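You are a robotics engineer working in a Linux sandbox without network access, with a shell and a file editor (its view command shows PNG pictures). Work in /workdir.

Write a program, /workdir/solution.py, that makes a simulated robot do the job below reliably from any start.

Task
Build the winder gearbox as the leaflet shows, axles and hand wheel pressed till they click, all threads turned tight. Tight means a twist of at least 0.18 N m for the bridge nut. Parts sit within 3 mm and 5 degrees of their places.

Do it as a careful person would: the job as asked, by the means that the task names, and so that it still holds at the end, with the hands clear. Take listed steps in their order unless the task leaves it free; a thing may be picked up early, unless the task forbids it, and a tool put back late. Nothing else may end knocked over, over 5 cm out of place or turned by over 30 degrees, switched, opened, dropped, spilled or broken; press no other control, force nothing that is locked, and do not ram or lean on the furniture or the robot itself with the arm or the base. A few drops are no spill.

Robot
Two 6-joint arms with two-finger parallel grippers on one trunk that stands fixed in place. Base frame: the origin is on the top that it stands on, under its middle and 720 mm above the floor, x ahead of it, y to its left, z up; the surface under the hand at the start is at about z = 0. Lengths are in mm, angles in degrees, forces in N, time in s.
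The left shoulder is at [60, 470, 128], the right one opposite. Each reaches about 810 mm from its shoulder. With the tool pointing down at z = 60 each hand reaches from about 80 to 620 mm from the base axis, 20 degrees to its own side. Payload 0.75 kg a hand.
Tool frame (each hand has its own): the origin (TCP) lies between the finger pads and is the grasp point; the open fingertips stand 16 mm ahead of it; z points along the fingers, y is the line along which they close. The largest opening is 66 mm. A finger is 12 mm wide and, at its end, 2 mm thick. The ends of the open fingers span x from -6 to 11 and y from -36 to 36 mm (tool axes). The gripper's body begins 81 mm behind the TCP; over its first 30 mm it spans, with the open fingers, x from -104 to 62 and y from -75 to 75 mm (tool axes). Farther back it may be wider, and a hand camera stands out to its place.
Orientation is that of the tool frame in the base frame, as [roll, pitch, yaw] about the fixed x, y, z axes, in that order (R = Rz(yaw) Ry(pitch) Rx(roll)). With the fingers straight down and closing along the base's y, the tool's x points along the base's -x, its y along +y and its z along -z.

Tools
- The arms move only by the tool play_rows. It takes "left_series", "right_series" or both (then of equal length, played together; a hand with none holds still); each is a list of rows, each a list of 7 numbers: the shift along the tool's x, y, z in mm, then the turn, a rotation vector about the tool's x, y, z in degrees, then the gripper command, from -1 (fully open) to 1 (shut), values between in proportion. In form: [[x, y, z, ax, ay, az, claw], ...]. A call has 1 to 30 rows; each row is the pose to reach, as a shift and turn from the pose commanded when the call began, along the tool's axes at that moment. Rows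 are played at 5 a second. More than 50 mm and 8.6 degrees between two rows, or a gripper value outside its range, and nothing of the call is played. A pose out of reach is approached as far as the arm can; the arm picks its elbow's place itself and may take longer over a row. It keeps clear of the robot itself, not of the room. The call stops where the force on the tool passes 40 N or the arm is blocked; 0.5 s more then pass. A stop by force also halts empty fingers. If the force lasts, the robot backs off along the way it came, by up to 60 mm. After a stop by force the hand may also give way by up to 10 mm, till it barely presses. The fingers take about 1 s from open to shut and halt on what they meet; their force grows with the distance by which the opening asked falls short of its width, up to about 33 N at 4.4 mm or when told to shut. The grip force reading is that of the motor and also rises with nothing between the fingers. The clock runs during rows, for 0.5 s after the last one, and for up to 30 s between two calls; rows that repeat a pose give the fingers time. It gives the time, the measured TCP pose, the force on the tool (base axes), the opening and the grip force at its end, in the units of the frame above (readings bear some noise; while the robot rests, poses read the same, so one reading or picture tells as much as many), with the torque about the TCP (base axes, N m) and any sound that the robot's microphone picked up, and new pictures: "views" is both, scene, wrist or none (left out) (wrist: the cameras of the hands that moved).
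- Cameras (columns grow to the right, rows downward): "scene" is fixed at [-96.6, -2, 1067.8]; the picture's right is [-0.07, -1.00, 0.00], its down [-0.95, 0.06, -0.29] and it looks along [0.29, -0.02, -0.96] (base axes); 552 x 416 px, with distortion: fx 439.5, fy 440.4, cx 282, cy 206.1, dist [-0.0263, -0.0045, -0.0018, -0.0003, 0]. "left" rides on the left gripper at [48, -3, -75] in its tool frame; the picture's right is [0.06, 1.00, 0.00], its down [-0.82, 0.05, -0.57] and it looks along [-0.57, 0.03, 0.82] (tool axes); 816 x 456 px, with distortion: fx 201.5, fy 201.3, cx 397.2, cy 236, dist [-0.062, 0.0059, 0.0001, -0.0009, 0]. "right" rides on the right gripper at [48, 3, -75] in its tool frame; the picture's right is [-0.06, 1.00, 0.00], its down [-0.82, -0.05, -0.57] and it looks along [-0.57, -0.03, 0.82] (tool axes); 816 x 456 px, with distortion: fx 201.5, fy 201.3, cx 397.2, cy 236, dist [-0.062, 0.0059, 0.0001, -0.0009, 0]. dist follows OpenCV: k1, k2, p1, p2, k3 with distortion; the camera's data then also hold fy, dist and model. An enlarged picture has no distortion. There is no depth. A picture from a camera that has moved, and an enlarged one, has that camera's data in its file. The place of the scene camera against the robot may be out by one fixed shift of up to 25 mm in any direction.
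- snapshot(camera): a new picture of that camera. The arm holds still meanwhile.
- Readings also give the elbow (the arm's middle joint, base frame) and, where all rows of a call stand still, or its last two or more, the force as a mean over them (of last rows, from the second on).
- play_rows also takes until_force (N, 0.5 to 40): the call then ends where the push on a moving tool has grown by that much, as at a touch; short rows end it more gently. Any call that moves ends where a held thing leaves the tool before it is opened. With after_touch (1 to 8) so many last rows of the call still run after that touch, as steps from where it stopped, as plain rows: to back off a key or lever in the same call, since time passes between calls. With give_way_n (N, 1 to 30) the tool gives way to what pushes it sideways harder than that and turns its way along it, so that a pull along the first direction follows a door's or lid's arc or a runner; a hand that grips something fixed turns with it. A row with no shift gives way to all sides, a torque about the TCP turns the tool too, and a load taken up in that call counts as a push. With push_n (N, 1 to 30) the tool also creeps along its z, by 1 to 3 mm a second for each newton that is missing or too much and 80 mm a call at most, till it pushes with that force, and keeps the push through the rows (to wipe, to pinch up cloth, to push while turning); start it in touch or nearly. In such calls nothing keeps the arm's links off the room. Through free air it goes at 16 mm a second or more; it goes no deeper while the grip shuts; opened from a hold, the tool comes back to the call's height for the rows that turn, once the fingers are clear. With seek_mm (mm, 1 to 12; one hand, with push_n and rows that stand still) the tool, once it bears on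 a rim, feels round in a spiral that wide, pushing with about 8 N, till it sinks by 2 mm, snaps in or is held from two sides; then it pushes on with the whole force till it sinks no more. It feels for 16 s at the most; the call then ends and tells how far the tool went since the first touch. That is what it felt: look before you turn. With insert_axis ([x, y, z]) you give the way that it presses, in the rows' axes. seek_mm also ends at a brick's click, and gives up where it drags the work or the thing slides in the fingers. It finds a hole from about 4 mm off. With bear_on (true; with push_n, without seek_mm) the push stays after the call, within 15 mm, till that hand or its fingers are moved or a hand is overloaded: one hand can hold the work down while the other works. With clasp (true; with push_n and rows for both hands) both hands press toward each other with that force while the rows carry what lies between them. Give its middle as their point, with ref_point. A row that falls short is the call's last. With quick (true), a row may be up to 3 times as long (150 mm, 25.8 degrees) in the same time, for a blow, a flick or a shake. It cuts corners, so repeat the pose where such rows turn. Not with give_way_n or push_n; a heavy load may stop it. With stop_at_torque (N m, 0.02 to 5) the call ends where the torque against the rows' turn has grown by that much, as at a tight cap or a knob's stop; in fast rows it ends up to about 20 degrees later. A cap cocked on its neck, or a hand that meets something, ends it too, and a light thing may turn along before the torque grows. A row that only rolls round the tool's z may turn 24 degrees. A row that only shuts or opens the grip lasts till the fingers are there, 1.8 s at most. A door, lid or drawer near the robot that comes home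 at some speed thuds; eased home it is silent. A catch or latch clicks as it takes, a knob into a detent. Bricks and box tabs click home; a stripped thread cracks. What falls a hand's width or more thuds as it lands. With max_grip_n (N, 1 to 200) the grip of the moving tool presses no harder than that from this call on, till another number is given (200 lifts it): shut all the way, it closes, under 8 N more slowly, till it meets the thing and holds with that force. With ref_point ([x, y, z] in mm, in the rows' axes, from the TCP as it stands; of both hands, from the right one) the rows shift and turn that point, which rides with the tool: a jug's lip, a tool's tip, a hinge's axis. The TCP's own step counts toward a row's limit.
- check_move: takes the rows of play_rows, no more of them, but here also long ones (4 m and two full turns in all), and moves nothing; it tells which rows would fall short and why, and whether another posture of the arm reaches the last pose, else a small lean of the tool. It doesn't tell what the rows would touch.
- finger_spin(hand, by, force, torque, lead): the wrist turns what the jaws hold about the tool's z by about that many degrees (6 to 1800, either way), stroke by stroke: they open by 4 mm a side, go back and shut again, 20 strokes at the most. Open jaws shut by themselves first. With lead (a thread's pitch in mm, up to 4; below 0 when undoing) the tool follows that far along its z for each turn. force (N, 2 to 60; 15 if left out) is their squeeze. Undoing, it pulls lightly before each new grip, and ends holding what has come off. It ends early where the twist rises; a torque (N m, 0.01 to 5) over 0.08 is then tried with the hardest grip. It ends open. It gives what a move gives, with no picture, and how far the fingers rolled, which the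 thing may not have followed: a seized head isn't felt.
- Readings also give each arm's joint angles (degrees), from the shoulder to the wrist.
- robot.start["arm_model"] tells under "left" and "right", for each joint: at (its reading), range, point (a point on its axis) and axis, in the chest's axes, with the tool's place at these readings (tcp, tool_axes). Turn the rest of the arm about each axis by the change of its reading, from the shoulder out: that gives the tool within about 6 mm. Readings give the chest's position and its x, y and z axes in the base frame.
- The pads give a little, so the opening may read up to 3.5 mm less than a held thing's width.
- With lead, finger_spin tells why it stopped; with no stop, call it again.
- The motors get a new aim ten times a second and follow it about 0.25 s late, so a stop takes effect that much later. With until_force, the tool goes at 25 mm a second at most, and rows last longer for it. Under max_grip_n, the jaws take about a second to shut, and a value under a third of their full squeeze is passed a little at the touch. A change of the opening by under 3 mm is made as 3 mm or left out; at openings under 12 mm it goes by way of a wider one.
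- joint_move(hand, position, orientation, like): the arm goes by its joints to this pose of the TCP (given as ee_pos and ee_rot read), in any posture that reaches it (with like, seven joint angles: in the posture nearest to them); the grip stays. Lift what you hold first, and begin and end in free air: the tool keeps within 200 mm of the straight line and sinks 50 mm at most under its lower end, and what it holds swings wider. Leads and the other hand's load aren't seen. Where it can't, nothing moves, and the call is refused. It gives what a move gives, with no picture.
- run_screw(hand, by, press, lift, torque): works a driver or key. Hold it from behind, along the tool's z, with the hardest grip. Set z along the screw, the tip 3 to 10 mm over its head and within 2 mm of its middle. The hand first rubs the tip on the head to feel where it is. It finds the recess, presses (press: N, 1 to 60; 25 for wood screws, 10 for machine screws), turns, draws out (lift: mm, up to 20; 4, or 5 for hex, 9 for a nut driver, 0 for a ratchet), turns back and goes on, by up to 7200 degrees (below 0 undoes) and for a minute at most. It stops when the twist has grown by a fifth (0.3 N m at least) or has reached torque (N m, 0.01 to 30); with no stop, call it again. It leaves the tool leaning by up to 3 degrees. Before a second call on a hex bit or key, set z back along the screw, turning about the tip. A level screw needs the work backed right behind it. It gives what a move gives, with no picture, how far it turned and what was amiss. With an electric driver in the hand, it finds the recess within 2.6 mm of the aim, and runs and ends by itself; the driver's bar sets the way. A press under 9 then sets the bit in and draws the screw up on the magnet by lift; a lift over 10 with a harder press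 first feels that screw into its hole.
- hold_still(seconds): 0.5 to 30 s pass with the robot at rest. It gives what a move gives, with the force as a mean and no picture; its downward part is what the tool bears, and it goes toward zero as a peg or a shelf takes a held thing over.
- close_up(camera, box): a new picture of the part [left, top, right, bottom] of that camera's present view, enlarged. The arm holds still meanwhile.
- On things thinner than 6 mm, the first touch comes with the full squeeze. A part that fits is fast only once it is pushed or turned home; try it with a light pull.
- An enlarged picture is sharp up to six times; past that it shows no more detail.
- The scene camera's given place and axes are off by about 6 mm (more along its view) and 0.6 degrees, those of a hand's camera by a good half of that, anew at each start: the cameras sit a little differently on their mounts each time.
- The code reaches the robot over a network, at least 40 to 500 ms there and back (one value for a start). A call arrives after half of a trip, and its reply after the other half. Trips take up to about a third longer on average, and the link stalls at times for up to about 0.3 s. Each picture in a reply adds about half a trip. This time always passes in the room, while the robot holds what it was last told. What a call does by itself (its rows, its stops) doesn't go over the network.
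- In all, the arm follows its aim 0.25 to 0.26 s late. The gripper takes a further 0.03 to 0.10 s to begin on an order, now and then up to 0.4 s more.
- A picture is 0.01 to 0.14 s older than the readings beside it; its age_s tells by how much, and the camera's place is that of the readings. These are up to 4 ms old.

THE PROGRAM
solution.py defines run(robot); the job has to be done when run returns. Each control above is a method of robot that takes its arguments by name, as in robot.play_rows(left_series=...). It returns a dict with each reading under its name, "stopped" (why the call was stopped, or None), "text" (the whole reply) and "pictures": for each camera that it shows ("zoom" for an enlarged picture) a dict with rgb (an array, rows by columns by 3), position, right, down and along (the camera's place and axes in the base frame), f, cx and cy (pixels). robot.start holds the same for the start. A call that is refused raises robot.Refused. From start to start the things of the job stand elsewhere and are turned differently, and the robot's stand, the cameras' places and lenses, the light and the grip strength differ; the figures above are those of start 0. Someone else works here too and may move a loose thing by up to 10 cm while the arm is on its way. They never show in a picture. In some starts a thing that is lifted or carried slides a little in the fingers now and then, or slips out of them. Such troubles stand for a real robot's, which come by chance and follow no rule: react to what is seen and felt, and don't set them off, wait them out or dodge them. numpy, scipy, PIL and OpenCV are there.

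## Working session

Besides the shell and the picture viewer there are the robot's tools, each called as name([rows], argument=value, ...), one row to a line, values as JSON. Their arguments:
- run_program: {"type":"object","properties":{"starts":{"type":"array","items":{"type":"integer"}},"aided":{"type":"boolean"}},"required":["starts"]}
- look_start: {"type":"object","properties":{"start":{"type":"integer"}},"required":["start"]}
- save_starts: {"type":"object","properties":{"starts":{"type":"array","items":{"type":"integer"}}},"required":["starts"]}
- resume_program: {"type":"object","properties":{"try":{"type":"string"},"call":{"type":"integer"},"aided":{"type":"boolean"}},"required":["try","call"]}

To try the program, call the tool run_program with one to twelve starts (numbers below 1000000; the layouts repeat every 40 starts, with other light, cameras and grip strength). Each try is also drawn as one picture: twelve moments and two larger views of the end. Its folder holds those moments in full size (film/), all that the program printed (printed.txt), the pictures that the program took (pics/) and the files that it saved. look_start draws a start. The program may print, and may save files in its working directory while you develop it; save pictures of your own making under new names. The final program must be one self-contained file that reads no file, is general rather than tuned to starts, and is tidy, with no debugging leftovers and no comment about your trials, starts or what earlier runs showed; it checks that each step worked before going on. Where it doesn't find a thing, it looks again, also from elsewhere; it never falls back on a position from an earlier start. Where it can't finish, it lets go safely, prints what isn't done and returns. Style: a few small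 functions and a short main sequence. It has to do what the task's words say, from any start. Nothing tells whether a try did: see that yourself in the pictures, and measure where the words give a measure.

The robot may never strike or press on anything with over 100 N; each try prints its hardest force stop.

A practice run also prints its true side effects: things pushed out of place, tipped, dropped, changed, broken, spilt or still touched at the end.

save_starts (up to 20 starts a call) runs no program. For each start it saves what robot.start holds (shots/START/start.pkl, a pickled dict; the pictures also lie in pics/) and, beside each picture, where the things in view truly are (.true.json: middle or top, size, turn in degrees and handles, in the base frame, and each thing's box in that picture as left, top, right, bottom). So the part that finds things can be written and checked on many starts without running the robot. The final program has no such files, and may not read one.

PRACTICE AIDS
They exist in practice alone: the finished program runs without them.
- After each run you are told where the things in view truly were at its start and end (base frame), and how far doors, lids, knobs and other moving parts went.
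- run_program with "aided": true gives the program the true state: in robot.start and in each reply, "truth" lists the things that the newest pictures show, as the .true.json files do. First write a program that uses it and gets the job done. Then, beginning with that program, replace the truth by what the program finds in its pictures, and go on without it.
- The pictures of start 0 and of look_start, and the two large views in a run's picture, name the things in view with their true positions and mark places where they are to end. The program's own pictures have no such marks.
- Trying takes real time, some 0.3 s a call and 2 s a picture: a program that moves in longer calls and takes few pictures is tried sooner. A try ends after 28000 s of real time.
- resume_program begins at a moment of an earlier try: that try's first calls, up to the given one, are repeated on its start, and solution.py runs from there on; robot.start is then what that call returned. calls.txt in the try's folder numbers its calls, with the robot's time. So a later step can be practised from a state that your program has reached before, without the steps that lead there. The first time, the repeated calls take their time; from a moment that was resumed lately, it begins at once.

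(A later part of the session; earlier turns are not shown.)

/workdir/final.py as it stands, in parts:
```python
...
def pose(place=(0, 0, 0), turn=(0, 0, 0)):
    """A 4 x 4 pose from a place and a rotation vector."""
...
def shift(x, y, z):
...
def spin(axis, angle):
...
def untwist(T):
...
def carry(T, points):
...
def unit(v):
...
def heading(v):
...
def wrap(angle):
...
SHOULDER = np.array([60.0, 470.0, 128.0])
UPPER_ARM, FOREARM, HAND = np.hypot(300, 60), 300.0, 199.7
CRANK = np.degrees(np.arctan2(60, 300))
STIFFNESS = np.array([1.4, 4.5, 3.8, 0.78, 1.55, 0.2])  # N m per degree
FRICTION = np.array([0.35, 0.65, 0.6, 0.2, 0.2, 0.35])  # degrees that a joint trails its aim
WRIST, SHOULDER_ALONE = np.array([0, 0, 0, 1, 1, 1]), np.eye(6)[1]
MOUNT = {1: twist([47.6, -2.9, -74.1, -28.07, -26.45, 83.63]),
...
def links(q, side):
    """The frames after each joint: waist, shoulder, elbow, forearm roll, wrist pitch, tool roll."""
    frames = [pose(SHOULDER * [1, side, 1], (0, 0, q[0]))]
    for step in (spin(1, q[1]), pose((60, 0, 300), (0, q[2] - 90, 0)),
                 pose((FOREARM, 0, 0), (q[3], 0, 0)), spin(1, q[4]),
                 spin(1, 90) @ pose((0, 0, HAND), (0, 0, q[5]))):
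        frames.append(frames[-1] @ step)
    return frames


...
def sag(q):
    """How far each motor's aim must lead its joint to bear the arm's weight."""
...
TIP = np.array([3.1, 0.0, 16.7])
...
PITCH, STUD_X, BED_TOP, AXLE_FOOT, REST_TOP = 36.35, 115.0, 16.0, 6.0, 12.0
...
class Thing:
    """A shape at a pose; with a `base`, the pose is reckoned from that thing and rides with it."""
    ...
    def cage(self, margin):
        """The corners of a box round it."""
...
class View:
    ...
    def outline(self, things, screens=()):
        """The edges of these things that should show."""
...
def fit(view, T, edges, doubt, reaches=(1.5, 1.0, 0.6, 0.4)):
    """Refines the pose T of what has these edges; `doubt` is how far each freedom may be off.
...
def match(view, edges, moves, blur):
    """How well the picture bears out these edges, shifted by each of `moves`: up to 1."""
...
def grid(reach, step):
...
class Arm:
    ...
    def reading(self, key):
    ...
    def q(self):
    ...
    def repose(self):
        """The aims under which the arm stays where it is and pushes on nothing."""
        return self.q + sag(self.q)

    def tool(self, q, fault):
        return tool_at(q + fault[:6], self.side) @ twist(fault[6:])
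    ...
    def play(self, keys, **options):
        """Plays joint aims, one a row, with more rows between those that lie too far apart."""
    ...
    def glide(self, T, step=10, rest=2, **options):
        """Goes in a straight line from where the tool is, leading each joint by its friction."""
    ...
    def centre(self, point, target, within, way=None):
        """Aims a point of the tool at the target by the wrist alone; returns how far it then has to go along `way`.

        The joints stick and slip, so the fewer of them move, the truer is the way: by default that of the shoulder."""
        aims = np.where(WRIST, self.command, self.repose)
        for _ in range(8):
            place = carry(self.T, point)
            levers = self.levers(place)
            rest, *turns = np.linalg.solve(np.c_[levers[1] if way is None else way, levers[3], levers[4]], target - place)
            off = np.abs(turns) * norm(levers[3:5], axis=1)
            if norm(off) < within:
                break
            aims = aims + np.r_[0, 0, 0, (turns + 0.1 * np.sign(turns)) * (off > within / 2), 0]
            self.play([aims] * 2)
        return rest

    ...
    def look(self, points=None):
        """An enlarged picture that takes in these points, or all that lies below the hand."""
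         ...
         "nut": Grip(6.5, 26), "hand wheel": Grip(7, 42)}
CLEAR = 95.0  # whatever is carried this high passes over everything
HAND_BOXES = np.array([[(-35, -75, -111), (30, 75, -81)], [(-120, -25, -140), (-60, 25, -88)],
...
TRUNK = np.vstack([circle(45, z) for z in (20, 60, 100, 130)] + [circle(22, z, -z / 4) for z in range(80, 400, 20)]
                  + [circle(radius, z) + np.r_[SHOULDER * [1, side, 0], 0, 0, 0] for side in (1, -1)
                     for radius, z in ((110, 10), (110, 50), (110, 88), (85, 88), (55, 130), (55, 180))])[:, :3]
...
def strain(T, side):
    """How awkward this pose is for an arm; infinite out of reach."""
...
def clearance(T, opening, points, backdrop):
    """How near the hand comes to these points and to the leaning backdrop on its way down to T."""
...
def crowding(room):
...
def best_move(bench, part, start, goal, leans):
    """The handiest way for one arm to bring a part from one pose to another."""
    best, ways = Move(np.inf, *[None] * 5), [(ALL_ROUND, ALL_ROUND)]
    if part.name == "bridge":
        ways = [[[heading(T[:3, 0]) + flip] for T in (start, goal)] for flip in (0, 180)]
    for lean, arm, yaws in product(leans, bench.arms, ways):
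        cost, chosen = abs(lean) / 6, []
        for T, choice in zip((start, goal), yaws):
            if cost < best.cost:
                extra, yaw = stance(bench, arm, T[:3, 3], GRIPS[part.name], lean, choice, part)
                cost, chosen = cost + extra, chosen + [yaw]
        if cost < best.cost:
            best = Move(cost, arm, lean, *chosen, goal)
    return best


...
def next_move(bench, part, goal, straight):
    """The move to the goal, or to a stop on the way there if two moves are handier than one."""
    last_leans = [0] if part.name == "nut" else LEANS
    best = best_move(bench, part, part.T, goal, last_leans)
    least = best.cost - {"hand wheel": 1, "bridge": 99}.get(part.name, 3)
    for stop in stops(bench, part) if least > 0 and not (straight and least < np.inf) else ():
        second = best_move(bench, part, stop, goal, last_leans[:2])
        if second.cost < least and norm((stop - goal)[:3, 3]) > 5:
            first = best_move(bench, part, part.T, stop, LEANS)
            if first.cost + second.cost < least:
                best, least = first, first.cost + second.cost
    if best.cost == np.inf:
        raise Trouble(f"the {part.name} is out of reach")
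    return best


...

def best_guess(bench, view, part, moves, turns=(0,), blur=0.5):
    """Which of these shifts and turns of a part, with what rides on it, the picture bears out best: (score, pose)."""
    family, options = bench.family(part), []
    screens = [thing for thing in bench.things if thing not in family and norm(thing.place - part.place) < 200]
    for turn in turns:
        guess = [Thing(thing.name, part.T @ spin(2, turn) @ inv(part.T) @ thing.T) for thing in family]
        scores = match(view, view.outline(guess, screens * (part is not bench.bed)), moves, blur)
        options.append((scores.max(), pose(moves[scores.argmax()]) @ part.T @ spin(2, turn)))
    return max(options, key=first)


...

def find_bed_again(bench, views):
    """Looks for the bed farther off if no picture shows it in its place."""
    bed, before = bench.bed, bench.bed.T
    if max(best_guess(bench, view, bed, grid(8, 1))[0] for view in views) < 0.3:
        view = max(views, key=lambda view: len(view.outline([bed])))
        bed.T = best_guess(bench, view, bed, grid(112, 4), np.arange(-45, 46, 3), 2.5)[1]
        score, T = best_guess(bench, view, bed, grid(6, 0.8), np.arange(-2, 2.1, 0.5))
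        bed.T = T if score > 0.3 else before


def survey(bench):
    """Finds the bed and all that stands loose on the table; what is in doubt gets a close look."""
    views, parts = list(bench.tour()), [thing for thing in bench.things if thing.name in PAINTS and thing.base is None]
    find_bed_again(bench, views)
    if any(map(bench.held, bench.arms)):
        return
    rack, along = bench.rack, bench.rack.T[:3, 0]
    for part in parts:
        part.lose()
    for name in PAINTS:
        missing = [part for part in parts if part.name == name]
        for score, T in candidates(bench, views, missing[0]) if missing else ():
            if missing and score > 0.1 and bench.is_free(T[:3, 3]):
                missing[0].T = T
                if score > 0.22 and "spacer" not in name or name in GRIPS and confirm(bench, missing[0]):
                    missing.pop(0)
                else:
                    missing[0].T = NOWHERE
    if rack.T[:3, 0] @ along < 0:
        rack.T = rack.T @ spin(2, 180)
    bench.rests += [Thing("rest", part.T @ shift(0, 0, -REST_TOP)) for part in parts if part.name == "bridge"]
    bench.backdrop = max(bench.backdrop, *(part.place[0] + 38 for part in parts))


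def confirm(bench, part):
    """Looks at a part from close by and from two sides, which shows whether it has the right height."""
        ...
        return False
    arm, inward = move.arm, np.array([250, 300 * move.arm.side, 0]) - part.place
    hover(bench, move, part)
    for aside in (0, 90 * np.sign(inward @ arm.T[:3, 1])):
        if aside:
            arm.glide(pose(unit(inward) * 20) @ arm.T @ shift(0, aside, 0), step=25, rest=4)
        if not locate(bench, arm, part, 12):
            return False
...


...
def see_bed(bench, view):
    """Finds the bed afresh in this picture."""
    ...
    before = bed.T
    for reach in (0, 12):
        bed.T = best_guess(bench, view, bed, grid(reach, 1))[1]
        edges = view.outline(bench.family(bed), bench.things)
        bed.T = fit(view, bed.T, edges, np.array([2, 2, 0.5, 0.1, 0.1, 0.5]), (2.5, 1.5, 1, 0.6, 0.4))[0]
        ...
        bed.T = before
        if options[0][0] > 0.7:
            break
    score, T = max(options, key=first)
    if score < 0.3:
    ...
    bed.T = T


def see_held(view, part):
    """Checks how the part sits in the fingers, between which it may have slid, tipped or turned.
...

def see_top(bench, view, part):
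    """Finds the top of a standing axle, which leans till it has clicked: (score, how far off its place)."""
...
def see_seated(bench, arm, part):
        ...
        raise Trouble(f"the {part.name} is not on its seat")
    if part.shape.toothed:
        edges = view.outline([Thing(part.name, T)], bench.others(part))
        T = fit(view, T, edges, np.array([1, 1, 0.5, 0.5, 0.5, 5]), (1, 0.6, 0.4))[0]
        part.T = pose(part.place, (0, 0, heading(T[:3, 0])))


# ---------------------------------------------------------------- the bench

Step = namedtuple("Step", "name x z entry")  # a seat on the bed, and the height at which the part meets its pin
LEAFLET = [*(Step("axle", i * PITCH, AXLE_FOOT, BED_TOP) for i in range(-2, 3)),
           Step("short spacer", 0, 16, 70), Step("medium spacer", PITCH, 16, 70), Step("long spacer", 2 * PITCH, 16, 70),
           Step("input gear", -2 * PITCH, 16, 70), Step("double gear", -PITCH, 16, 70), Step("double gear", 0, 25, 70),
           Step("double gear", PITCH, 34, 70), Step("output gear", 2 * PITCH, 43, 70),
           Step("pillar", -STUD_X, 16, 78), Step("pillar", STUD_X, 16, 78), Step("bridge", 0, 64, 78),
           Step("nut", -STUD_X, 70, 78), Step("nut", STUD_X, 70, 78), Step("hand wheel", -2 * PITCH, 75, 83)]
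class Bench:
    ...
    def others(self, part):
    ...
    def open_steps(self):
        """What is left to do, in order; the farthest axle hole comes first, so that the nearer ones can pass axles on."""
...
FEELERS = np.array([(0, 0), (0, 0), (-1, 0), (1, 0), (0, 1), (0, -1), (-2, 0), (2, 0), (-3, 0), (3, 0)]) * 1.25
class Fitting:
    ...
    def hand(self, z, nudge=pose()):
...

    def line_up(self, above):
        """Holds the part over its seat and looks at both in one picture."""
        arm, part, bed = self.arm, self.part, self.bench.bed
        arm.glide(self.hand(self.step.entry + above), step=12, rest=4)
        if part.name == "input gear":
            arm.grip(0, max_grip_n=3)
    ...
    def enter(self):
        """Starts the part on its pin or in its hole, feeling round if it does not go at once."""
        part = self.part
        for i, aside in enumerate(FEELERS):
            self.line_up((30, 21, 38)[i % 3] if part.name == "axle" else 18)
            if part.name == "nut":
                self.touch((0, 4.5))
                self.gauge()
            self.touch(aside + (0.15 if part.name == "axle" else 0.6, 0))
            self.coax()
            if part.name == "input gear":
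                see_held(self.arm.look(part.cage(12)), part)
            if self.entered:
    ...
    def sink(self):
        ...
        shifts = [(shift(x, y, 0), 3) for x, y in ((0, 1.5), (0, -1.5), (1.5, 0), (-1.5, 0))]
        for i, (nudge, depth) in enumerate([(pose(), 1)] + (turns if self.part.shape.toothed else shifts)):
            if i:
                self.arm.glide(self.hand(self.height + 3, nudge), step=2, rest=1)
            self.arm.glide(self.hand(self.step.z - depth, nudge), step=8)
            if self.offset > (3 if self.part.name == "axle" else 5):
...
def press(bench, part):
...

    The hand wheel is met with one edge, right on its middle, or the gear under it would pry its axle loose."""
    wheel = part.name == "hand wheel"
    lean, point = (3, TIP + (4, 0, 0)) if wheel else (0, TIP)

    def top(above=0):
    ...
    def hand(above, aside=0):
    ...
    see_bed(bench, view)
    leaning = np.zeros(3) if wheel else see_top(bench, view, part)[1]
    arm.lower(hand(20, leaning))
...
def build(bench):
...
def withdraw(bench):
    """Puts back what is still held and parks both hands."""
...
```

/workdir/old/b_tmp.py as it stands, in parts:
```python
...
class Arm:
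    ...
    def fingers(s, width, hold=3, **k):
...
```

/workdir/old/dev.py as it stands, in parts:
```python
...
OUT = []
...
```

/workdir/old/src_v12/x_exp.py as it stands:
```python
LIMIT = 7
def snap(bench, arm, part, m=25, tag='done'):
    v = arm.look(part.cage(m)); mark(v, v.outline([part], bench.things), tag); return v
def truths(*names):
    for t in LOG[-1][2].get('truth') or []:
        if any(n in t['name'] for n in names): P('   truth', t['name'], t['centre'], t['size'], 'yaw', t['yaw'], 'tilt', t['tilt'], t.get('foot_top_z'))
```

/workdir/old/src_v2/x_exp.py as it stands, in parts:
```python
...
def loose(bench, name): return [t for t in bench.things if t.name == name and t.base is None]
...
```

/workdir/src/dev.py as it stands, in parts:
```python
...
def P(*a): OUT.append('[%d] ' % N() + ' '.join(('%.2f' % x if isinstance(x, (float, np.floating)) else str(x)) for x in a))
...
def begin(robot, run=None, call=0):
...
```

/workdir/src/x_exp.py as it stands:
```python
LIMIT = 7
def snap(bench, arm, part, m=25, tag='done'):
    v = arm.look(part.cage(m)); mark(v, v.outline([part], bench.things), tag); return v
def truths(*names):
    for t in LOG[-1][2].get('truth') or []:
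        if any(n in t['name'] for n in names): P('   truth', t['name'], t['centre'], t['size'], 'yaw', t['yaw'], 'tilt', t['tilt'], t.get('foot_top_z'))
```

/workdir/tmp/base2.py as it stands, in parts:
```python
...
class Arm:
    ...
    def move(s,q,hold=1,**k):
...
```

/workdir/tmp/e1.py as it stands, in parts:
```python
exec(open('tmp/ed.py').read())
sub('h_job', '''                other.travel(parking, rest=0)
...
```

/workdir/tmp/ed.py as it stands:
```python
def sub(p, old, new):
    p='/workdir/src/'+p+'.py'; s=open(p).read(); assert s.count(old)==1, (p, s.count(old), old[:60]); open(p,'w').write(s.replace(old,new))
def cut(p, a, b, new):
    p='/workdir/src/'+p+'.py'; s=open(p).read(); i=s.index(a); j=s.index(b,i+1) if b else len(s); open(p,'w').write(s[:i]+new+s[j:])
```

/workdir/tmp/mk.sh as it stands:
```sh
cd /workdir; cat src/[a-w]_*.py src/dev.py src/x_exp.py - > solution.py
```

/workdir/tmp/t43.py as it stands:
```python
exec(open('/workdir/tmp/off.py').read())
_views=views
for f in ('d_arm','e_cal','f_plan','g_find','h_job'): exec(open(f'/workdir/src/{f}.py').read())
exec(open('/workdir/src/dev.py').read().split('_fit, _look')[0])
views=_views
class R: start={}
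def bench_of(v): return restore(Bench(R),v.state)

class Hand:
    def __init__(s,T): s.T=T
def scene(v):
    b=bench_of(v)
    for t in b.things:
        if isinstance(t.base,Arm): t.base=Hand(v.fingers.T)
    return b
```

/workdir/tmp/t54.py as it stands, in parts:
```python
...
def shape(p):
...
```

```bash
cd /workdir && cat > tmp/e200.py <<'EOF'
exec(open('tmp/ed.py').read())
# link model
sub('a_math','''UPPER_ARM, FOREARM, HAND = np.hypot(300, 60), 300.0, 199.7
CRANK = np.degrees(np.arctan2(60, 300))''','''ELBOW, FOREARM, HAND = np.array([59.55, 0, 300]), 300.0, 199.7
UPPER_ARM, CRANK = norm(ELBOW), heading(ELBOW[::-2])''')
sub('a_math','pose((60, 0, 300), (0, q[2] - 90, 0))','pose(ELBOW, (0, q[2] - 90, 0))')
sub('d_arm','''        return self.q + sag(self.q)

    def tool''','''        q = np.delete(self.reading("joint angles"), 2) * (-self.side, 1, 1, -self.side, 1, -self.side)
        return q + sag(q)

    def tool''')
cut('d_arm','        aims = np.where(WRIST, self.command','        return rest','''        for count in range(14):
            place = carry(self.T, point)
            levers = self.levers(place)
            turns = np.linalg.solve(np.c_[levers[1] if way is None else way, levers[3], levers[4]], target - place)
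            rest, turns = turns[0], turns[1:]
            off = abs(turns) * norm(levers[3:5], axis=1)
            P('  centre', off * np.sign(turns))
            if norm(off) < within * (1 + count / 12):
                break
            lead = (turns + np.clip(0.7 * turns, -0.14, 0.14)) * (off > within / 2)
            self.play([self.repose + np.r_[0, 0, 0, lead, 0]] * 2)
''')
sub('a_math','WRIST, SHOULDER_ALONE = np.array([0, 0, 0, 1, 1, 1]), np.eye(6)[1]','SHOULDER_ALONE = np.eye(6)[1]')
# planning: a stretched arm wobbles too much for the nuts
sub('f_plan','cost, chosen = cost + extra, chosen + [yaw]','cost, chosen = cost + extra * (4 if part.name == "nut" and T[2, 3] > BED_TOP else 1), chosen + [yaw]')
sub('f_plan','{"hand wheel": 1, "bridge": 99}','{"nut": 1, "hand wheel": 1, "bridge": 99}')
sub('f_plan','"""The handiest way for one arm to bring a part from one pose to another."""','"""The handiest way for one arm to bring a part from one pose to another; a nut is turned badly at full stretch."""')
# finding
sub('g_find','''def best_guess(bench, view, part, moves, turns=(0,), blur=0.5):
    """Which of these shifts and turns of a part, with what rides on it, the picture bears out best: (score, pose)."""''','''def best_guess(bench, view, part, moves, turns=(0,), blur=0.5, toll=0):
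    """Which of these shifts and turns of a part, with what rides on it, the picture bears out best: (score, pose).

    Each mm of a shift costs the `toll`."""''')
sub('g_find','screens * (part is not bench.bed)), moves, blur)\n','screens * (part is not bench.bed)), moves, blur)\n        scores -= toll * norm(moves, axis=1)\n')
cut('g_find','def find_bed_again','def survey','''def find_bed_again(bench, views):
    """Looks whether the bed has been pushed from its place."""
    bed, before = bench.bed, bench.bed.T
    view = max(views, key=lambda view: len(view.outline([bed])))
    there = best_guess(bench, view, bed, grid(5, 0.8), (-0.5, 0, 0.5))[0]
    P('bed there', there)
    if there < 0.7:
        bed.T = best_guess(bench, view, bed, grid(112, 4), np.arange(-45, 46, 3), 2.5)[1]
        score, T = best_guess(bench, view, bed, grid(6, 0.8), np.arange(-2, 2.1, 0.5))
        P('bed elsewhere', score, untwist(inv(before) @ T))
        bed.T = T if score > max(0.3, there + 0.1) else before


''')
sub('g_find','''                    missing.pop(0)
''','''                    bench.backdrop = max(bench.backdrop, missing.pop(0).place[0] + 38)
''')
sub('g_find','''    bench.backdrop = max(bench.backdrop, *(part.place[0] + 38 for part in parts))
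''','')
sub('g_find','''    for aside in (0, 90 * np.sign(inward @ arm.T[:3, 1])):
        if aside:
            arm.glide(pose(unit(inward) * 20) @ arm.T @ shift(0, aside, 0), step=25, rest=4)
''','''    aside = min((pose(unit(inward) * 20) @ arm.T @ shift(0, y, 0) for y in (-90, 90)),
                key=lambda T: min(strain(T, arm.side), 9) + crowding(clearance(T, arm.width, TRUNK, bench.backdrop)))
    for _ in range(2):
        if rays:
            arm.glide(aside, step=25, rest=4)
''')
sub('g_find','''    for reach in (0, 12):
        bed.T = best_guess(bench, view, bed, grid(reach, 1))[1]
''','''    for reach, turns in ((0, [0]), (12, [0]), (16, range(-4, 5))):
        bed.T = best_guess(bench, view, bed, grid(reach, 1), turns, toll=0.008)[1]
''')
sub('g_find','''        if options[0][0] > 0.7:
            break
''','''        if options[-1][0] > (0.45 if reach else 0.7):
            break
''')
sub('g_find','''def see_top(bench''','''def see_slide(view, part):
    """Checks how far a softly held part has been pushed up between the fingers."""
    moves = np.outer(np.arange(10), part.T[:3, 2])
    scores = match(view, view.outline([part]), moves, 0.4)
    P('slide', scores)
    part.T = pose(moves[scores.argmax()]) @ part.T


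def see_top(bench''')
cut('g_find','''    if part.shape.toothed:
        edges = view.outline([Thing(part.name, T)], bench.others(part))''',None,'''    if part.shape.toothed:
        see_teeth(bench, view, part, T)


def see_teeth(bench, view, part, T):
    """Notes how the teeth of a seated part stand that shows at about T."""
    def teeth(turn):
        edges = view.outline([Thing(part.name, T @ spin(2, turn))], bench.others(part))
        return edges[norm(edges[:, :2] - T[:2, 3], axis=1) > 8]

    turn = max(np.arange(0, 30, 2.5), key=lambda turn: match(view, teeth(turn), grid(1.5, 0.5), 0.4).max())
    T = fit(view, T @ spin(2, turn), teeth(turn), np.array([1, 1, 0.5, 0.5, 0.5, 5]), (1, 0.6, 0.4))[0]
    part.T = pose(part.place, (0, 0, heading(T[:3, 0])))
''')
# fitting
sub('h_job','''    def line_up(self, above):
        """Holds the part over its seat and looks at both in one picture."""
        arm, part, bed = self.arm, self.part, self.bench.bed
        arm.glide(self.hand(self.step.entry + above), step=12, rest=4)
''','''    def line_up(self, above, aside=0):
        """Holds the part over its seat, or so far beside it, and looks at both in one picture."""
        arm, part, bed = self.arm, self.part, self.bench.bed
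        T = self.hand(self.step.entry + above)
        arm.glide(T @ shift(0, aside * np.sign(T[:3, 1] @ (WORK_MIDDLE * [1, arm.side, 0] - T[:3, 3])), 0), step=12, rest=4)
''')
sub('h_job','''        """Starts the part on its pin or in its hole, feeling round if it does not go at once."""
        part = self.part
        for i, aside in enumerate(FEELERS):
            self.line_up((30, 21, 38)[i % 3] if part.name == "axle" else 18)
''','''        """Starts the part on its pin or in its hole, feeling round if it does not go at once.

        Straight over its seat the bridge hides the bed, and an axle's foot can't be told from the hole behind it."""
        part = self.part
        for i, aside in enumerate(FEELERS):
            if part.name == "bridge" and i % 3 == 0:
                self.line_up(22, 45)
            self.line_up(*((30, 21, 38)[i % 3], 9) if part.name == "axle" else [18])
''')
sub('h_job','see_held(self.arm.look(part.cage(12)), part)','see_slide(self.arm.look(part.cage(12)), part)')
sub('h_job','''        for i, (nudge, depth) in enumerate([(pose(), 1)]''','''        away = pose(self.bench.bed.T[:3, 0] * 0.5 * self.part.shape.toothed)
        for i, (nudge, depth) in enumerate([(pose(), 1)]''')
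sub('h_job','self.arm.glide(self.hand(self.step.z - depth, nudge), step=8)','self.arm.glide(away @ self.hand(self.step.z - depth, nudge), step=8)')
sub('g_find','np.array([250, 300 * move.arm.side, 0]) - part.place','WORK_MIDDLE * [1, move.arm.side, 0] - part.place')
sub('f_plan','CLEAR = 95.0','WORK_MIDDLE = np.array([250.0, 300.0, 0.0])  # of the left arm\nCLEAR = 95.0')
sub('h_job','''    The hand wheel is met with one edge, right on its middle, or the gear under it would pry its axle loose."""
    wheel = part.name == "hand wheel"
    lean, point = (3, TIP + (4, 0, 0)) if wheel else (0, TIP)
''','''    The hand wheel is met with one edge, right on its middle, or the gear under it would pry its axle loose;
    so is an axle whose top lies flush in the bridge."""
    wheel, flush = part.name == "hand wheel", LEAFLET[15] not in bench.open_steps()
    lean, point = (3, TIP + (4, 0, 0)) if wheel else (14, TIP + (5, 0, 0)) if flush else (0, TIP)
''')
sub('h_job','leaning = np.zeros(3) if wheel else see_top','leaning = np.zeros(3) if flush else see_top')
EOF
python3 tmp/e200.py && python3 tmp/lint.py | grep -v "unused local"; cat > tmp/t136.py <<'EOF'
exec(open('/workdir/tmp/t43.py').read())
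print(UPPER_ARM,CRANK)
import re
for r in ('088_start16','088_start22','088_start27','088_start28','088_start30','088_start31','088_start32','088_start12'):
  for v in views(r):
    if v.who=='enter':
        b=scene(v); part=[t for t in b.things if t.name=='input gear'][0]; OUT.clear(); see_slide(v,part); print(r,v.n,OUT[0])
    if v.who=='see_seated':
        b=scene(v)
        if 'gear' not in b.last.name or not v.truth: continue
        part=[t for t in b.things if t.step==b.last][0]
        try: see_bed(b,v)
        except Trouble: continue
        T=best_guess(b,v,part,grid(2.5,.5),part.shape.turns,0.4)[1]; see_teeth(b,v,part,T)
        c=[t for t in v.truth if t['name']==part.name]; bed=[t for t in v.truth if t['name']=='gearbox bed']
        if c and bed:
            t=min(c,key=lambda t:norm(np.array(t['centre'][:2])-part.place[:2])); n=24 if 'output' in part.name else 12
            print('   ',r,v.n,part.name,'%.1f'%(wrap(n*(heading(part.at[:3,0])-t['yaw']+bed[0]['yaw'])+180*('input' in part.name))/n))
EOF
python3 tmp/t136.py
```

```text
undefined top above
unused: ['os', 'run', 'say', 'snap', 'time', 'truths']
unused attrs: []
unknown attrs: ['__dict__', '_getframe', '_replace', 'as_euler', 'as_rotvec', 'bevel', 'co_name', 'cost', 'entry', 'f_code', 'foot', 'format_exc', 'goal', 'lean', 'lstsq', 'normal', 'pick_yaw', 'pincher', 'place_yaw', 'points', 'setter', 'solve', 'teeth', 'top', 'uv', 'write', 'x', 'z']
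305.85323686369577 11.227270543039655
088_start16 388 [-1] slide [0.36 0.43 0.52 0.52 0.48 0.35 0.26 0.18 0.13 0.11]
    088_start16 392 input gear 8.9
088_start22 331 [-1] slide [0.57 0.52 0.33 0.27 0.18 0.1  0.05 0.02 0.03 0.06]
    088_start22 335 input gear 0.3
    088_start22 382 double gear -14.2
    088_start22 511 double gear -14.4
    088_start22 563 double gear -14.2
    088_start22 597 output gear 0.8
088_start27 331 [-1] slide [0.55 0.47 0.33 0.25 0.18 0.15 0.13 0.1  0.11 0.14]
    088_start27 335 input gear 0.4
    088_start27 356 double gear -14.5
    088_start27 390 double gear -14.2
    088_start27 410 double gear -14.2
    088_start27 443 output gear 0.5
088_start28 437 [-1] slide [0.58 0.55 0.36 0.26 0.21 0.16 0.16 0.17 0.15 0.2 ]
    088_start28 441 input gear -0.0
    088_start28 472 double gear 14.7
    088_start28 505 double gear 14.7
    088_start28 532 double gear 14.2
    088_start28 570 output gear -0.2
088_start30 348 [-1] slide [0.54 0.43 0.32 0.24 0.2  0.19 0.19 0.17 0.17 0.17]
    088_start30 352 input gear -0.7
    088_start30 379 double gear -14.8
    088_start30 418 double gear -14.9
    088_start30 440 double gear 14.3
    088_start30 471 output gear -0.1
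088_start31 379 [-1] slide [0.56 0.54 0.4  0.26 0.15 0.07 0.02 0.03 0.02 0.05]
    088_start31 383 input gear 0.6
    088_start31 407 double gear -14.5
    088_start31 445 double gear 14.9
    088_start31 479 double gear -15.0
    088_start31 512 output gear 0.7
088_start32 524 [-1] slide [0.6  0.57 0.46 0.31 0.17 0.06 0.02 0.01 0.02 0.07]
    088_start32 528 input gear -0.3
    088_start32 549 double gear 14.3
    088_start32 582 double gear 14.6
    088_start32 621 double gear -14.8
    088_start32 661 output gear -0.6
088_start12 347 [-1] slide [0.54 0.53 0.4  0.29 0.18 0.1  0.05 0.05 0.06 0.1 ]
    088_start12 351 input gear 0.5
    088_start12 377 double gear 15.0
    088_start12 473 double gear -14.7
    088_start12 494 double gear -14.6
    088_start12 530 output gear 0.3
```

```bash
cd /workdir && sh tmp/mk.sh <<'EOF'
@guarded
def run(robot):
    rb, arms, bench = begin(robot, '088_start12', 672)
    build(bench); withdraw(bench)
EOF
```

```text
(no output)
```

resume_program(try="088_start12", call=672, aided=true)

```text
start 12: the program ran to its end; ended at 1568 s after 162 calls; force stops 0; side effects: none; picture: runs/089_start12/film.png
truly, at the start (base frame, mm): gearbox bed middle [203.0, 41.0, 39.0], turned -93.0 degrees; short spacer middle [227.0, 352.0, 4.0], turned -31.0 degrees; medium spacer middle [185.0, 319.0, 9.0], turned -103.0 degrees; long spacer middle [279.0, 286.0, 13.0], turned -163.0 degrees; input gear middle [115.0, -162.0, 34.0], turned 7.0 degrees; double gear middle [256.0, -194.0, 9.0], turned -90.0 degrees; double gear middle [341.0, -147.0, 9.0], turned 163.0 degrees; double gear middle [92.0, -233.0, 9.0], turned 129.0 degrees; output gear middle [296.0, -334.0, 10.0], turned 96.0 degrees; pillar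 middle [255.0, 319.0, 24.0], turned 118.0 degrees; pillar middle [125.0, 371.0, 24.0], turned 141.0 degrees; gearbox bridge middle [319.0, 32.0, 15.0], turned -74.0 degrees; gear axle middle [336.0, 380.0, 38.0], turned -90.0 degrees; gear axle middle [336.0, 342.0, 38.0], turned -90.0 degrees; gear axle middle [336.0, 304.0, 38.0], turned -90.0 degrees; gear axle middle [335.0, 266.0, 38.0], turned -90.0 degrees
truly, at the end (base frame, mm): gearbox bed middle [203.0, 42.0, 39.0], turned -93.0 degrees; short spacer middle [202.0, 42.0, 20.0], turned -77.0 degrees; medium spacer middle [200.0, 6.0, 25.0], turned -147.0 degrees; long spacer middle [199.0, -31.0, 29.0], turned 166.0 degrees; input gear middle [207.0, 115.0, 50.0], turned 28.0 degrees; double gear middle [205.0, 78.0, 25.0], turned -78.0 degrees; double gear middle [200.0, 6.0, 42.0], turned 62.0 degrees; double gear middle [203.0, 42.0, 33.0], turned 108.0 degrees; output gear middle [199.0, -31.0, 53.0], turned 131.0 degrees; pillar middle [209.0, 156.0, 40.0], turned 88.0 degrees; pillar middle [196.0, -73.0, 40.0], turned -62.0 degrees; gearbox bridge middle [202.0, 41.0, 67.0], turned -93.0 degrees; gear axle middle [207.0, 115.0, 38.0], turned -30.0 degrees; gear axle middle [205.0, 78.0, 38.0], turned 89.0 degrees; gear axle middle [203.0, 42.0, 38.0], turned 90.0 degrees; gear axle middle [201.0, 6.0, 38.0], turned -48.0 degrees
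```

```bash
cd /workdir; grep -v "  fit\|  bed" runs/089_start12/out.txt | cut -c1-190 | head -150
```

```text
[672] ===== click t 1226.20
[672] press axle 0.00 right 255
[676] leaning [0. 0. 0.]
[678]   centre [0.38 0.08]
[680]   bear 3.94 [ 0.01  0.03  0.5  -0.01 -0.53  0.03] [0.1, 4.6, 6.2] [-0.18, 0.11, -0.02] [1.68 5.43 1.01]
[681]   bear 6.88 [-0.01  0.03 -0.06  0.01  0.24 -0.02] [-0.6, -1.6, 6.1] [0.04, -0.03, -0.05] [1.54 4.88 0.93]
[682]   bear 9.00 [-0.    0.07 -0.11  0.01  0.15 -0.01] [-2.9, -8.7, 7.7] [-0.06, -0.01, -0.06] [1.52 4.85 0.84]
[683]   bear 11.96 [-0.01  0.04 -0.07  0.    0.03 -0.01] [-1.1, -5.9, 11.5] [-0.13, 0.15, 0.01] [1.62 5.05 0.84]
[684]   bear 14.92 [ 0.    0.17 -0.28  0.01  0.22 -0.01] [0.1, -0.9, 15.8] [-0.1, 0.08, -0.03] [1.71 5.52 0.76]
[685]   bear 16.20 [ 0.   -0.   -0.02  0.01  0.12 -0.  ] [-1.9, -2.2, 18.7] [-0.2, 0.06, -0.07] [1.59 5.19 0.76]
[686]   bear 19.16 [-0.01 -0.04  0.1  -0.01 -0.26  0.  ] [1.7, 5.5, 23.2] [-0.25, 0.29, 0.01] [1.83 5.65 0.75]
[687]   bear 22.12 [ 0.01  0.04 -0.07 -0.    0.03  0.01] [1.3, 3.6, 26.2] [-0.36, 0.25, -0.02] [1.83 5.85 0.75]
[688]   bear 25.08 [ 0.01 -0.    0.01 -0.   -0.    0.01] [2.7, 5.4, 29.1] [-0.36, 0.26, -0.04] [1.73 5.85 0.75]
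[689]   bear 28.05 [-0.01 -0.02 -0.01  0.02  0.23 -0.02] [-1.7, -6.1, 28.1] [0.0, 0.21, -0.02] [1.59 5.09 0.76]
[689] click False 28.05 [-1.7, -6.1, 28.1] [1.59 5.09 0.76]
[689] pushed [-0.36 -0.21  0.52]
[691] press axle 36.35 right 255
[693] leaning [0. 0. 0.]
[695]   centre [-0.67  0.02]
[696]   centre [ 0.09 -0.2 ]
[698]   bear 4.67 [-0.    0.37  0.02  0.01  0.11 -0.01] [0.2, -3.3, 2.8] [0.05, -0.01, 0.0] [1.22 4.2  0.87]
[699]   bear 4.22 [-0.01 -0.01  0.07 -0.01 -0.26  0.  ] [0.9, 2.7, 9.0] [-0.29, 0.09, 0.02] [1.47 4.76 0.75]
[700]   bear 7.39 [ 0.07 -0.01  0.04 -0.24 -0.02  0.11] [0.5, 0.1, 9.8] [-0.09, 0.11, 0.07] [1.54 4.62 0.63]
[701]   bear 10.57 [-0.01  0.   -0.04  0.13  0.24 -0.1 ] [-0.7, -2.8, 10.9] [0.03, -0.01, -0.06] [1.06 4.09 0.66]
[702]   bear 13.74 [-0.    0.01 -0.   -0.03 -0.01  0.11] [-0.8, -2.7, 13.0] [0.03, 0.11, -0.05] [1.17 4.08 0.55]
[703]   bear 16.91 [-0.   -0.02  0.03  0.   -0.01 -0.  ] [-0.1, 1.1, 17.2] [-0.24, 0.09, -0.07] [1.17 3.98 0.55]
[704]   bear 20.09 [-0.04  0.02 -0.03  0.14  0.01 -0.12] [-1.8, -2.5, 19.6] [-0.08, 0.08, -0.08] [1.13 4.11 0.56]
[705]   bear 23.27 [ 0.03  0.03 -0.01 -0.14 -0.12  0.11] [1.2, 2.9, 26.3] [-0.34, 0.25, -0.08] [1.39 4.51 0.45]
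[706]   bear 26.44 [-0.04  0.05 -0.12  0.14  0.27 -0.13] [0.4, 2.2, 27.3] [-0.27, 0.19, -0.04] [1.21 4.18 0.48]
[706] click False 26.44 [0.4, 2.2, 27.3] [1.21 4.18 0.48]
[706] pushed [ 0.66 -0.09  0.53]
[708] press axle -36.35 right 255
[710] leaning [0. 0. 0.]
[712]   centre [-0.5   0.15]
[714]   bear 2.78 [-0.    0.1  -0.06  0.   -0.04 -0.  ] [-0.5, -7.1, 2.5] [0.05, 0.05, 0.03] [0.38 3.9  0.91]
[715]   bear 4.76 [ 0.01  0.38 -0.71  0.03  0.73 -0.02] [-2.8, -14.6, 4.4] [0.04, 0.07, 0.0] [0.22 4.09 0.76]
[716]   bear 5.17 [-0.   -0.02  0.09 -0.01 -0.17  0.  ] [-1.4, -6.6, 8.8] [-0.05, 0.05, 0.02] [0.34 4.32 0.55]
[717]   bear 7.95 [ 0.01 -0.13  0.27 -0.02 -0.34  0.02] [0.5, 2.0, 13.5] [-0.08, 0.03, -0.02] [0.38 4.47 0.53]
[718]   bear 11.52 [-0.   -0.02  0.03  0.01  0.08 -0.01] [1.9, 2.7, 15.9] [-0.17, 0.18, -0.01] [0.26 4.05 0.44]
[719]   bear 14.29 [-0.05 -0.18  0.3   0.11 -0.23 -0.09] [0.8, 0.8, 16.9] [-0.02, 0.03, -0.03] [0.23 3.69 0.63]
[720]   bear 18.64 [ 0.02 -0.04  0.08 -0.01 -0.14  0.02] [2.9, 7.3, 22.5] [-0.2, 0.07, 0.04] [0.15 3.92 0.62]
[721]   bear 21.41 [ 0.02  0.07 -0.12 -0.11  0.16  0.06] [1.6, 5.1, 24.5] [-0.3, 0.21, 0.04] [0.27 3.77 0.52]
[722]   bear 23.40 [-0.04  0.02 -0.01  0.11 -0.11 -0.08] [2.5, 10.8, 28.8] [-0.4, 0.23, -0.03] [0.35 4.22 0.53]
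[723]   bear 26.17 [-0.   -0.02  0.03  0.01  0.08 -0.01] [1.1, 2.1, 29.7] [-0.1, 0.22, 0.04] [0.23 3.79 0.44]
[723] click False 26.17 [1.1, 2.1, 29.7] [0.23 3.79 0.44]
[723] pushed [1.27 0.76 0.41]
[725] press axle 72.70 left 105
[729] leaning [0. 0. 0.]
[731]   centre [0.46 0.2 ]
[733]   bear 4.48 [-0.01  0.24  0.34 -0.   -0.28 -0.  ] [-0.5, 1.4, 3.7] [0.04, 0.08, 0.01] [ 1.81 -5.43  0.7 ]
[734]   bear 5.77 [ 0.01 -0.01  0.02 -0.    0.09  0.01] [-2.9, 8.6, 4.3] [-0.08, -0.01, 0.03] [ 1.81 -5.    0.6 ]
[735]   bear 7.94 [-0.03  0.21 -0.35  0.01  0.24 -0.03] [-2.3, 7.0, 8.7] [-0.05, -0.12, -0.01] [ 1.8  -5.77  0.51]
[736] heard: snap
[736]   bear 9.26 [ 0.04  0.09 -0.12 -0.13  0.04  0.1 ] [-2.2, 4.3, 12.5] [0.07, -0.1, 0.05] [ 1.87 -6.18  0.4 ]
[736] click True 9.26 [-2.2, 4.3, 12.5] [ 1.87 -6.18  0.4 ]
[736] pushed [-1.36  0.22  1.14]
[738] ===== Step(name='nut', x=-115.0, z=70, entry=78) t 1332.10
[738] move nut [173.51 264.88   0.  ] 0.01 left (0, 120, 120) True
[740] unhindered 6 0
[745] gripped 25.10 [-1.15  4.23  5.64]
[747] ===== held t 1344.50
[750] held 0.72 0.69 [-0.01 -0.02  0.37] [ 0.47 -0.01 -0.02]
[751]   centre [-0.37 -0.95]
[752]   centre [-0.42 -0.55]
[753]   centre [-0.55  0.37]
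[754] gauge [4.99 0.66 9.4  0.69 0.44] F [-4.3, 8.8, 13.2] w 24.80
[756]   centre [-1.09 -1.28]
[757]   centre [-1.09  1.28]
[758]   centre [ 0.62 -0.31]
[759] enter [-0.21  0.32  5.62  0.83  0.6 ] F [-4.4, 7.8, 8.0] w 24.80
[759] ===== tighten t 1361.70
[761] turned 153.72 [-4.28  0.61 -3.67] [1.7, -5.5, 3.8] 0.12
[767] turned 452.82 [-2.87 -0.05 -2.24] [0.8, -2.8, 2.1] 0.15
[773] turned 751.94 [-2.89 -0.06 -1.14] [-0.8, 0.7, 0.4] 0.14
[779] turned 1051.34 [-2.77 -0.32  0.26] [0.6, -2.4, 0.8] 0.12
[785] turned 1350.42 [-2.29 -0.38  1.17] [1.0, -2.3, -0.3] 0.20
[791] turned 1649.99 [-2.65 -0.01  1.85] [-1.6, 0.7, 0.1] 0.13
[797] turned 1949.15 [-2.15 -0.06  2.67] [1.5, -2.9, 0.3] 0.17
[804] turned 2169.39 [-2.06  0.27  3.35] [-2.0, 1.3, -0.1] 0.34
[806] tight 2169.39 0.42 [0.15 0.12 0.15 0.14 0.12 0.2  0.13 0.17] [-2.08  0.27  3.35]
[810] seated 0.79
[810] ===== Step(name='nut', x=115.0, z=70, entry=78) t 1509.80
[810] move nut [ 86.8  140.94   0.  ] 0.37 left (0, 90, 165) False
[812] unhindered 6 0
[817] gripped 25.10 [-0.07  4.51  5.99]
[822] held 0.80 0.74 [ 0.02 -0.01 -1.06] [ 0.39  0.09 -0.04]
[827] move nut [115.  50.   0.] 0.08 right (0, 240, 255) True
[831] unhindered 6 0
[834] Traceback (most recent call last):
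  File "solution.py", line 1867, in run
    try: f(robot)
         ~^^^^^^^
  File "solution.py", line 1888, in run
    build(bench); withdraw(bench)
    ~~~~~^^^^^^^
  File "solution.py", line 1750, in build
    install(bench, bench.open_steps()[0])
    ~~~~~~~^^^^^^^^^^^^^^^^^^^^^^^^^^^^^^
  File "solution.py", line 1700, in install
    part = next(filter(None, map(bench.held, bench.arms)), None) or fetch(bench, step)
                                                                    ~~~~~^^^^^^^^^^^^^
  File "solution.py", line 1685, in fetch
    pick(bench, move, part)
    ~~~~^^^^^^^^^^^^^^^^^^^
  File "solution.py", line 1307, in pick
    grasp(bench, move, part)
    ~~~~~^^^^^^^^^^^^^^^^^^^
  File "solution.py", line 1295, in grasp
    raise Trouble(f"the {part.name} is not where it was")
<run_path>.Trouble: the nut is not where it was

[834] ===== end t 1567.70
```

```bash
cd /workdir && cp -r src old/src_v13 && ls runs/089_start12 | head -50 && tail -60 runs/089_start12/out.txt
```

```text
calls.txt
film
film.png
gl.pkl
log.pkl
m676_see_bed.jpg
m693_see_bed.jpg
m710_see_bed.jpg
m729_see_bed.jpg
m741_settle.jpg
m743_settle.jpg
m750_held.jpg
m750_see_bed.jpg
m750_see_held.jpg
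m810_see_bed.jpg
m810_see_teeth.jpg
m813_settle.jpg
m815_settle.jpg
m822_held.jpg
m822_see_held.jpg
m832_settle.jpg
m834_settle.jpg
out.txt
pics
printed.txt
s672.pkl
s738.pkl
s747.pkl
s759.pkl
s810.pkl
s834.pkl
solution.py
views.pkl
[750]   fit see_bed 201 0.79 [ 0.02  0.13 -0.02  0.08]
[750]   bed 0.90
[751]   centre [-0.37 -0.95]
[752]   centre [-0.42 -0.55]
[753]   centre [-0.55  0.37]
[754] gauge [4.99 0.66 9.4  0.69 0.44] F [-4.3, 8.8, 13.2] w 24.80
[756]   centre [-1.09 -1.28]
[757]   centre [-1.09  1.28]
[758]   centre [ 0.62 -0.31]
[759] enter [-0.21  0.32  5.62  0.83  0.6 ] F [-4.4, 7.8, 8.0] w 24.80
[759] ===== tighten t 1361.70
[761] turned 153.72 [-4.28  0.61 -3.67] [1.7, -5.5, 3.8] 0.12
[767] turned 452.82 [-2.87 -0.05 -2.24] [0.8, -2.8, 2.1] 0.15
[773] turned 751.94 [-2.89 -0.06 -1.14] [-0.8, 0.7, 0.4] 0.14
[779] turned 1051.34 [-2.77 -0.32  0.26] [0.6, -2.4, 0.8] 0.12
[785] turned 1350.42 [-2.29 -0.38  1.17] [1.0, -2.3, -0.3] 0.20
[791] turned 1649.99 [-2.65 -0.01  1.85] [-1.6, 0.7, 0.1] 0.13
[797] turned 1949.15 [-2.15 -0.06  2.67] [1.5, -2.9, 0.3] 0.17
[804] turned 2169.39 [-2.06  0.27  3.35] [-2.0, 1.3, -0.1] 0.34
[806] tight 2169.39 0.42 [0.15 0.12 0.15 0.14 0.12 0.2  0.13 0.17] [-2.08  0.27  3.35]
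[810]   fit see_bed 303 0.83 [-0.23 -0.33  0.29 -0.11]
[810]   bed 0.90
[810] seated 0.79
[810]   fit see_teeth 48 0.48 [ 0.13 -0.31  0.15  3.51]
[810] ===== Step(name='nut', x=115.0, z=70, entry=78) t 1509.80
[810] move nut [ 86.8  140.94   0.  ] 0.37 left (0, 90, 165) False
[812] unhindered 6 0
[813]   fit settle 77 0.65 [-0.31 -0.54  0.47 -2.21]
[815]   fit settle 77 0.76 [-0.03 -0.03  0.63  0.32]
[817] gripped 25.10 [-0.07  4.51  5.99]
[822]   fit see_held 77 0.81 [ 0.1  -0.11  0.04  1.06]
[822] held 0.80 0.74 [ 0.02 -0.01 -1.06] [ 0.39  0.09 -0.04]
[827] move nut [115.  50.   0.] 0.08 right (0, 240, 255) True
[831] unhindered 6 0
[832]   fit settle 77 0.66 [-0.25  0.23  0.34  0.08]
[834]   fit settle 77 0.02 [ 0.02 -0.82  0.03  0.  ]
[834] Traceback (most recent call last):
  File "solution.py", line 1867, in run
    try: f(robot)
         ~^^^^^^^
  File "solution.py", line 1888, in run
    build(bench); withdraw(bench)
    ~~~~~^^^^^^^
  File "solution.py", line 1750, in build
    install(bench, bench.open_steps()[0])
    ~~~~~~~^^^^^^^^^^^^^^^^^^^^^^^^^^^^^^
  File "solution.py", line 1700, in install
    part = next(filter(None, map(bench.held, bench.arms)), None) or fetch(bench, step)
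                                                                    ~~~~~^^^^^^^^^^^^^
  File "solution.py", line 1685, in fetch
    pick(bench, move, part)
    ~~~~^^^^^^^^^^^^^^^^^^^
  File "solution.py", line 1307, in pick
    grasp(bench, move, part)
    ~~~~~^^^^^^^^^^^^^^^^^^^
  File "solution.py", line 1295, in grasp
    raise Trouble(f"the {part.name} is not where it was")
<run_path>.Trouble: the nut is not where it was

[834] ===== end t 1567.70
```

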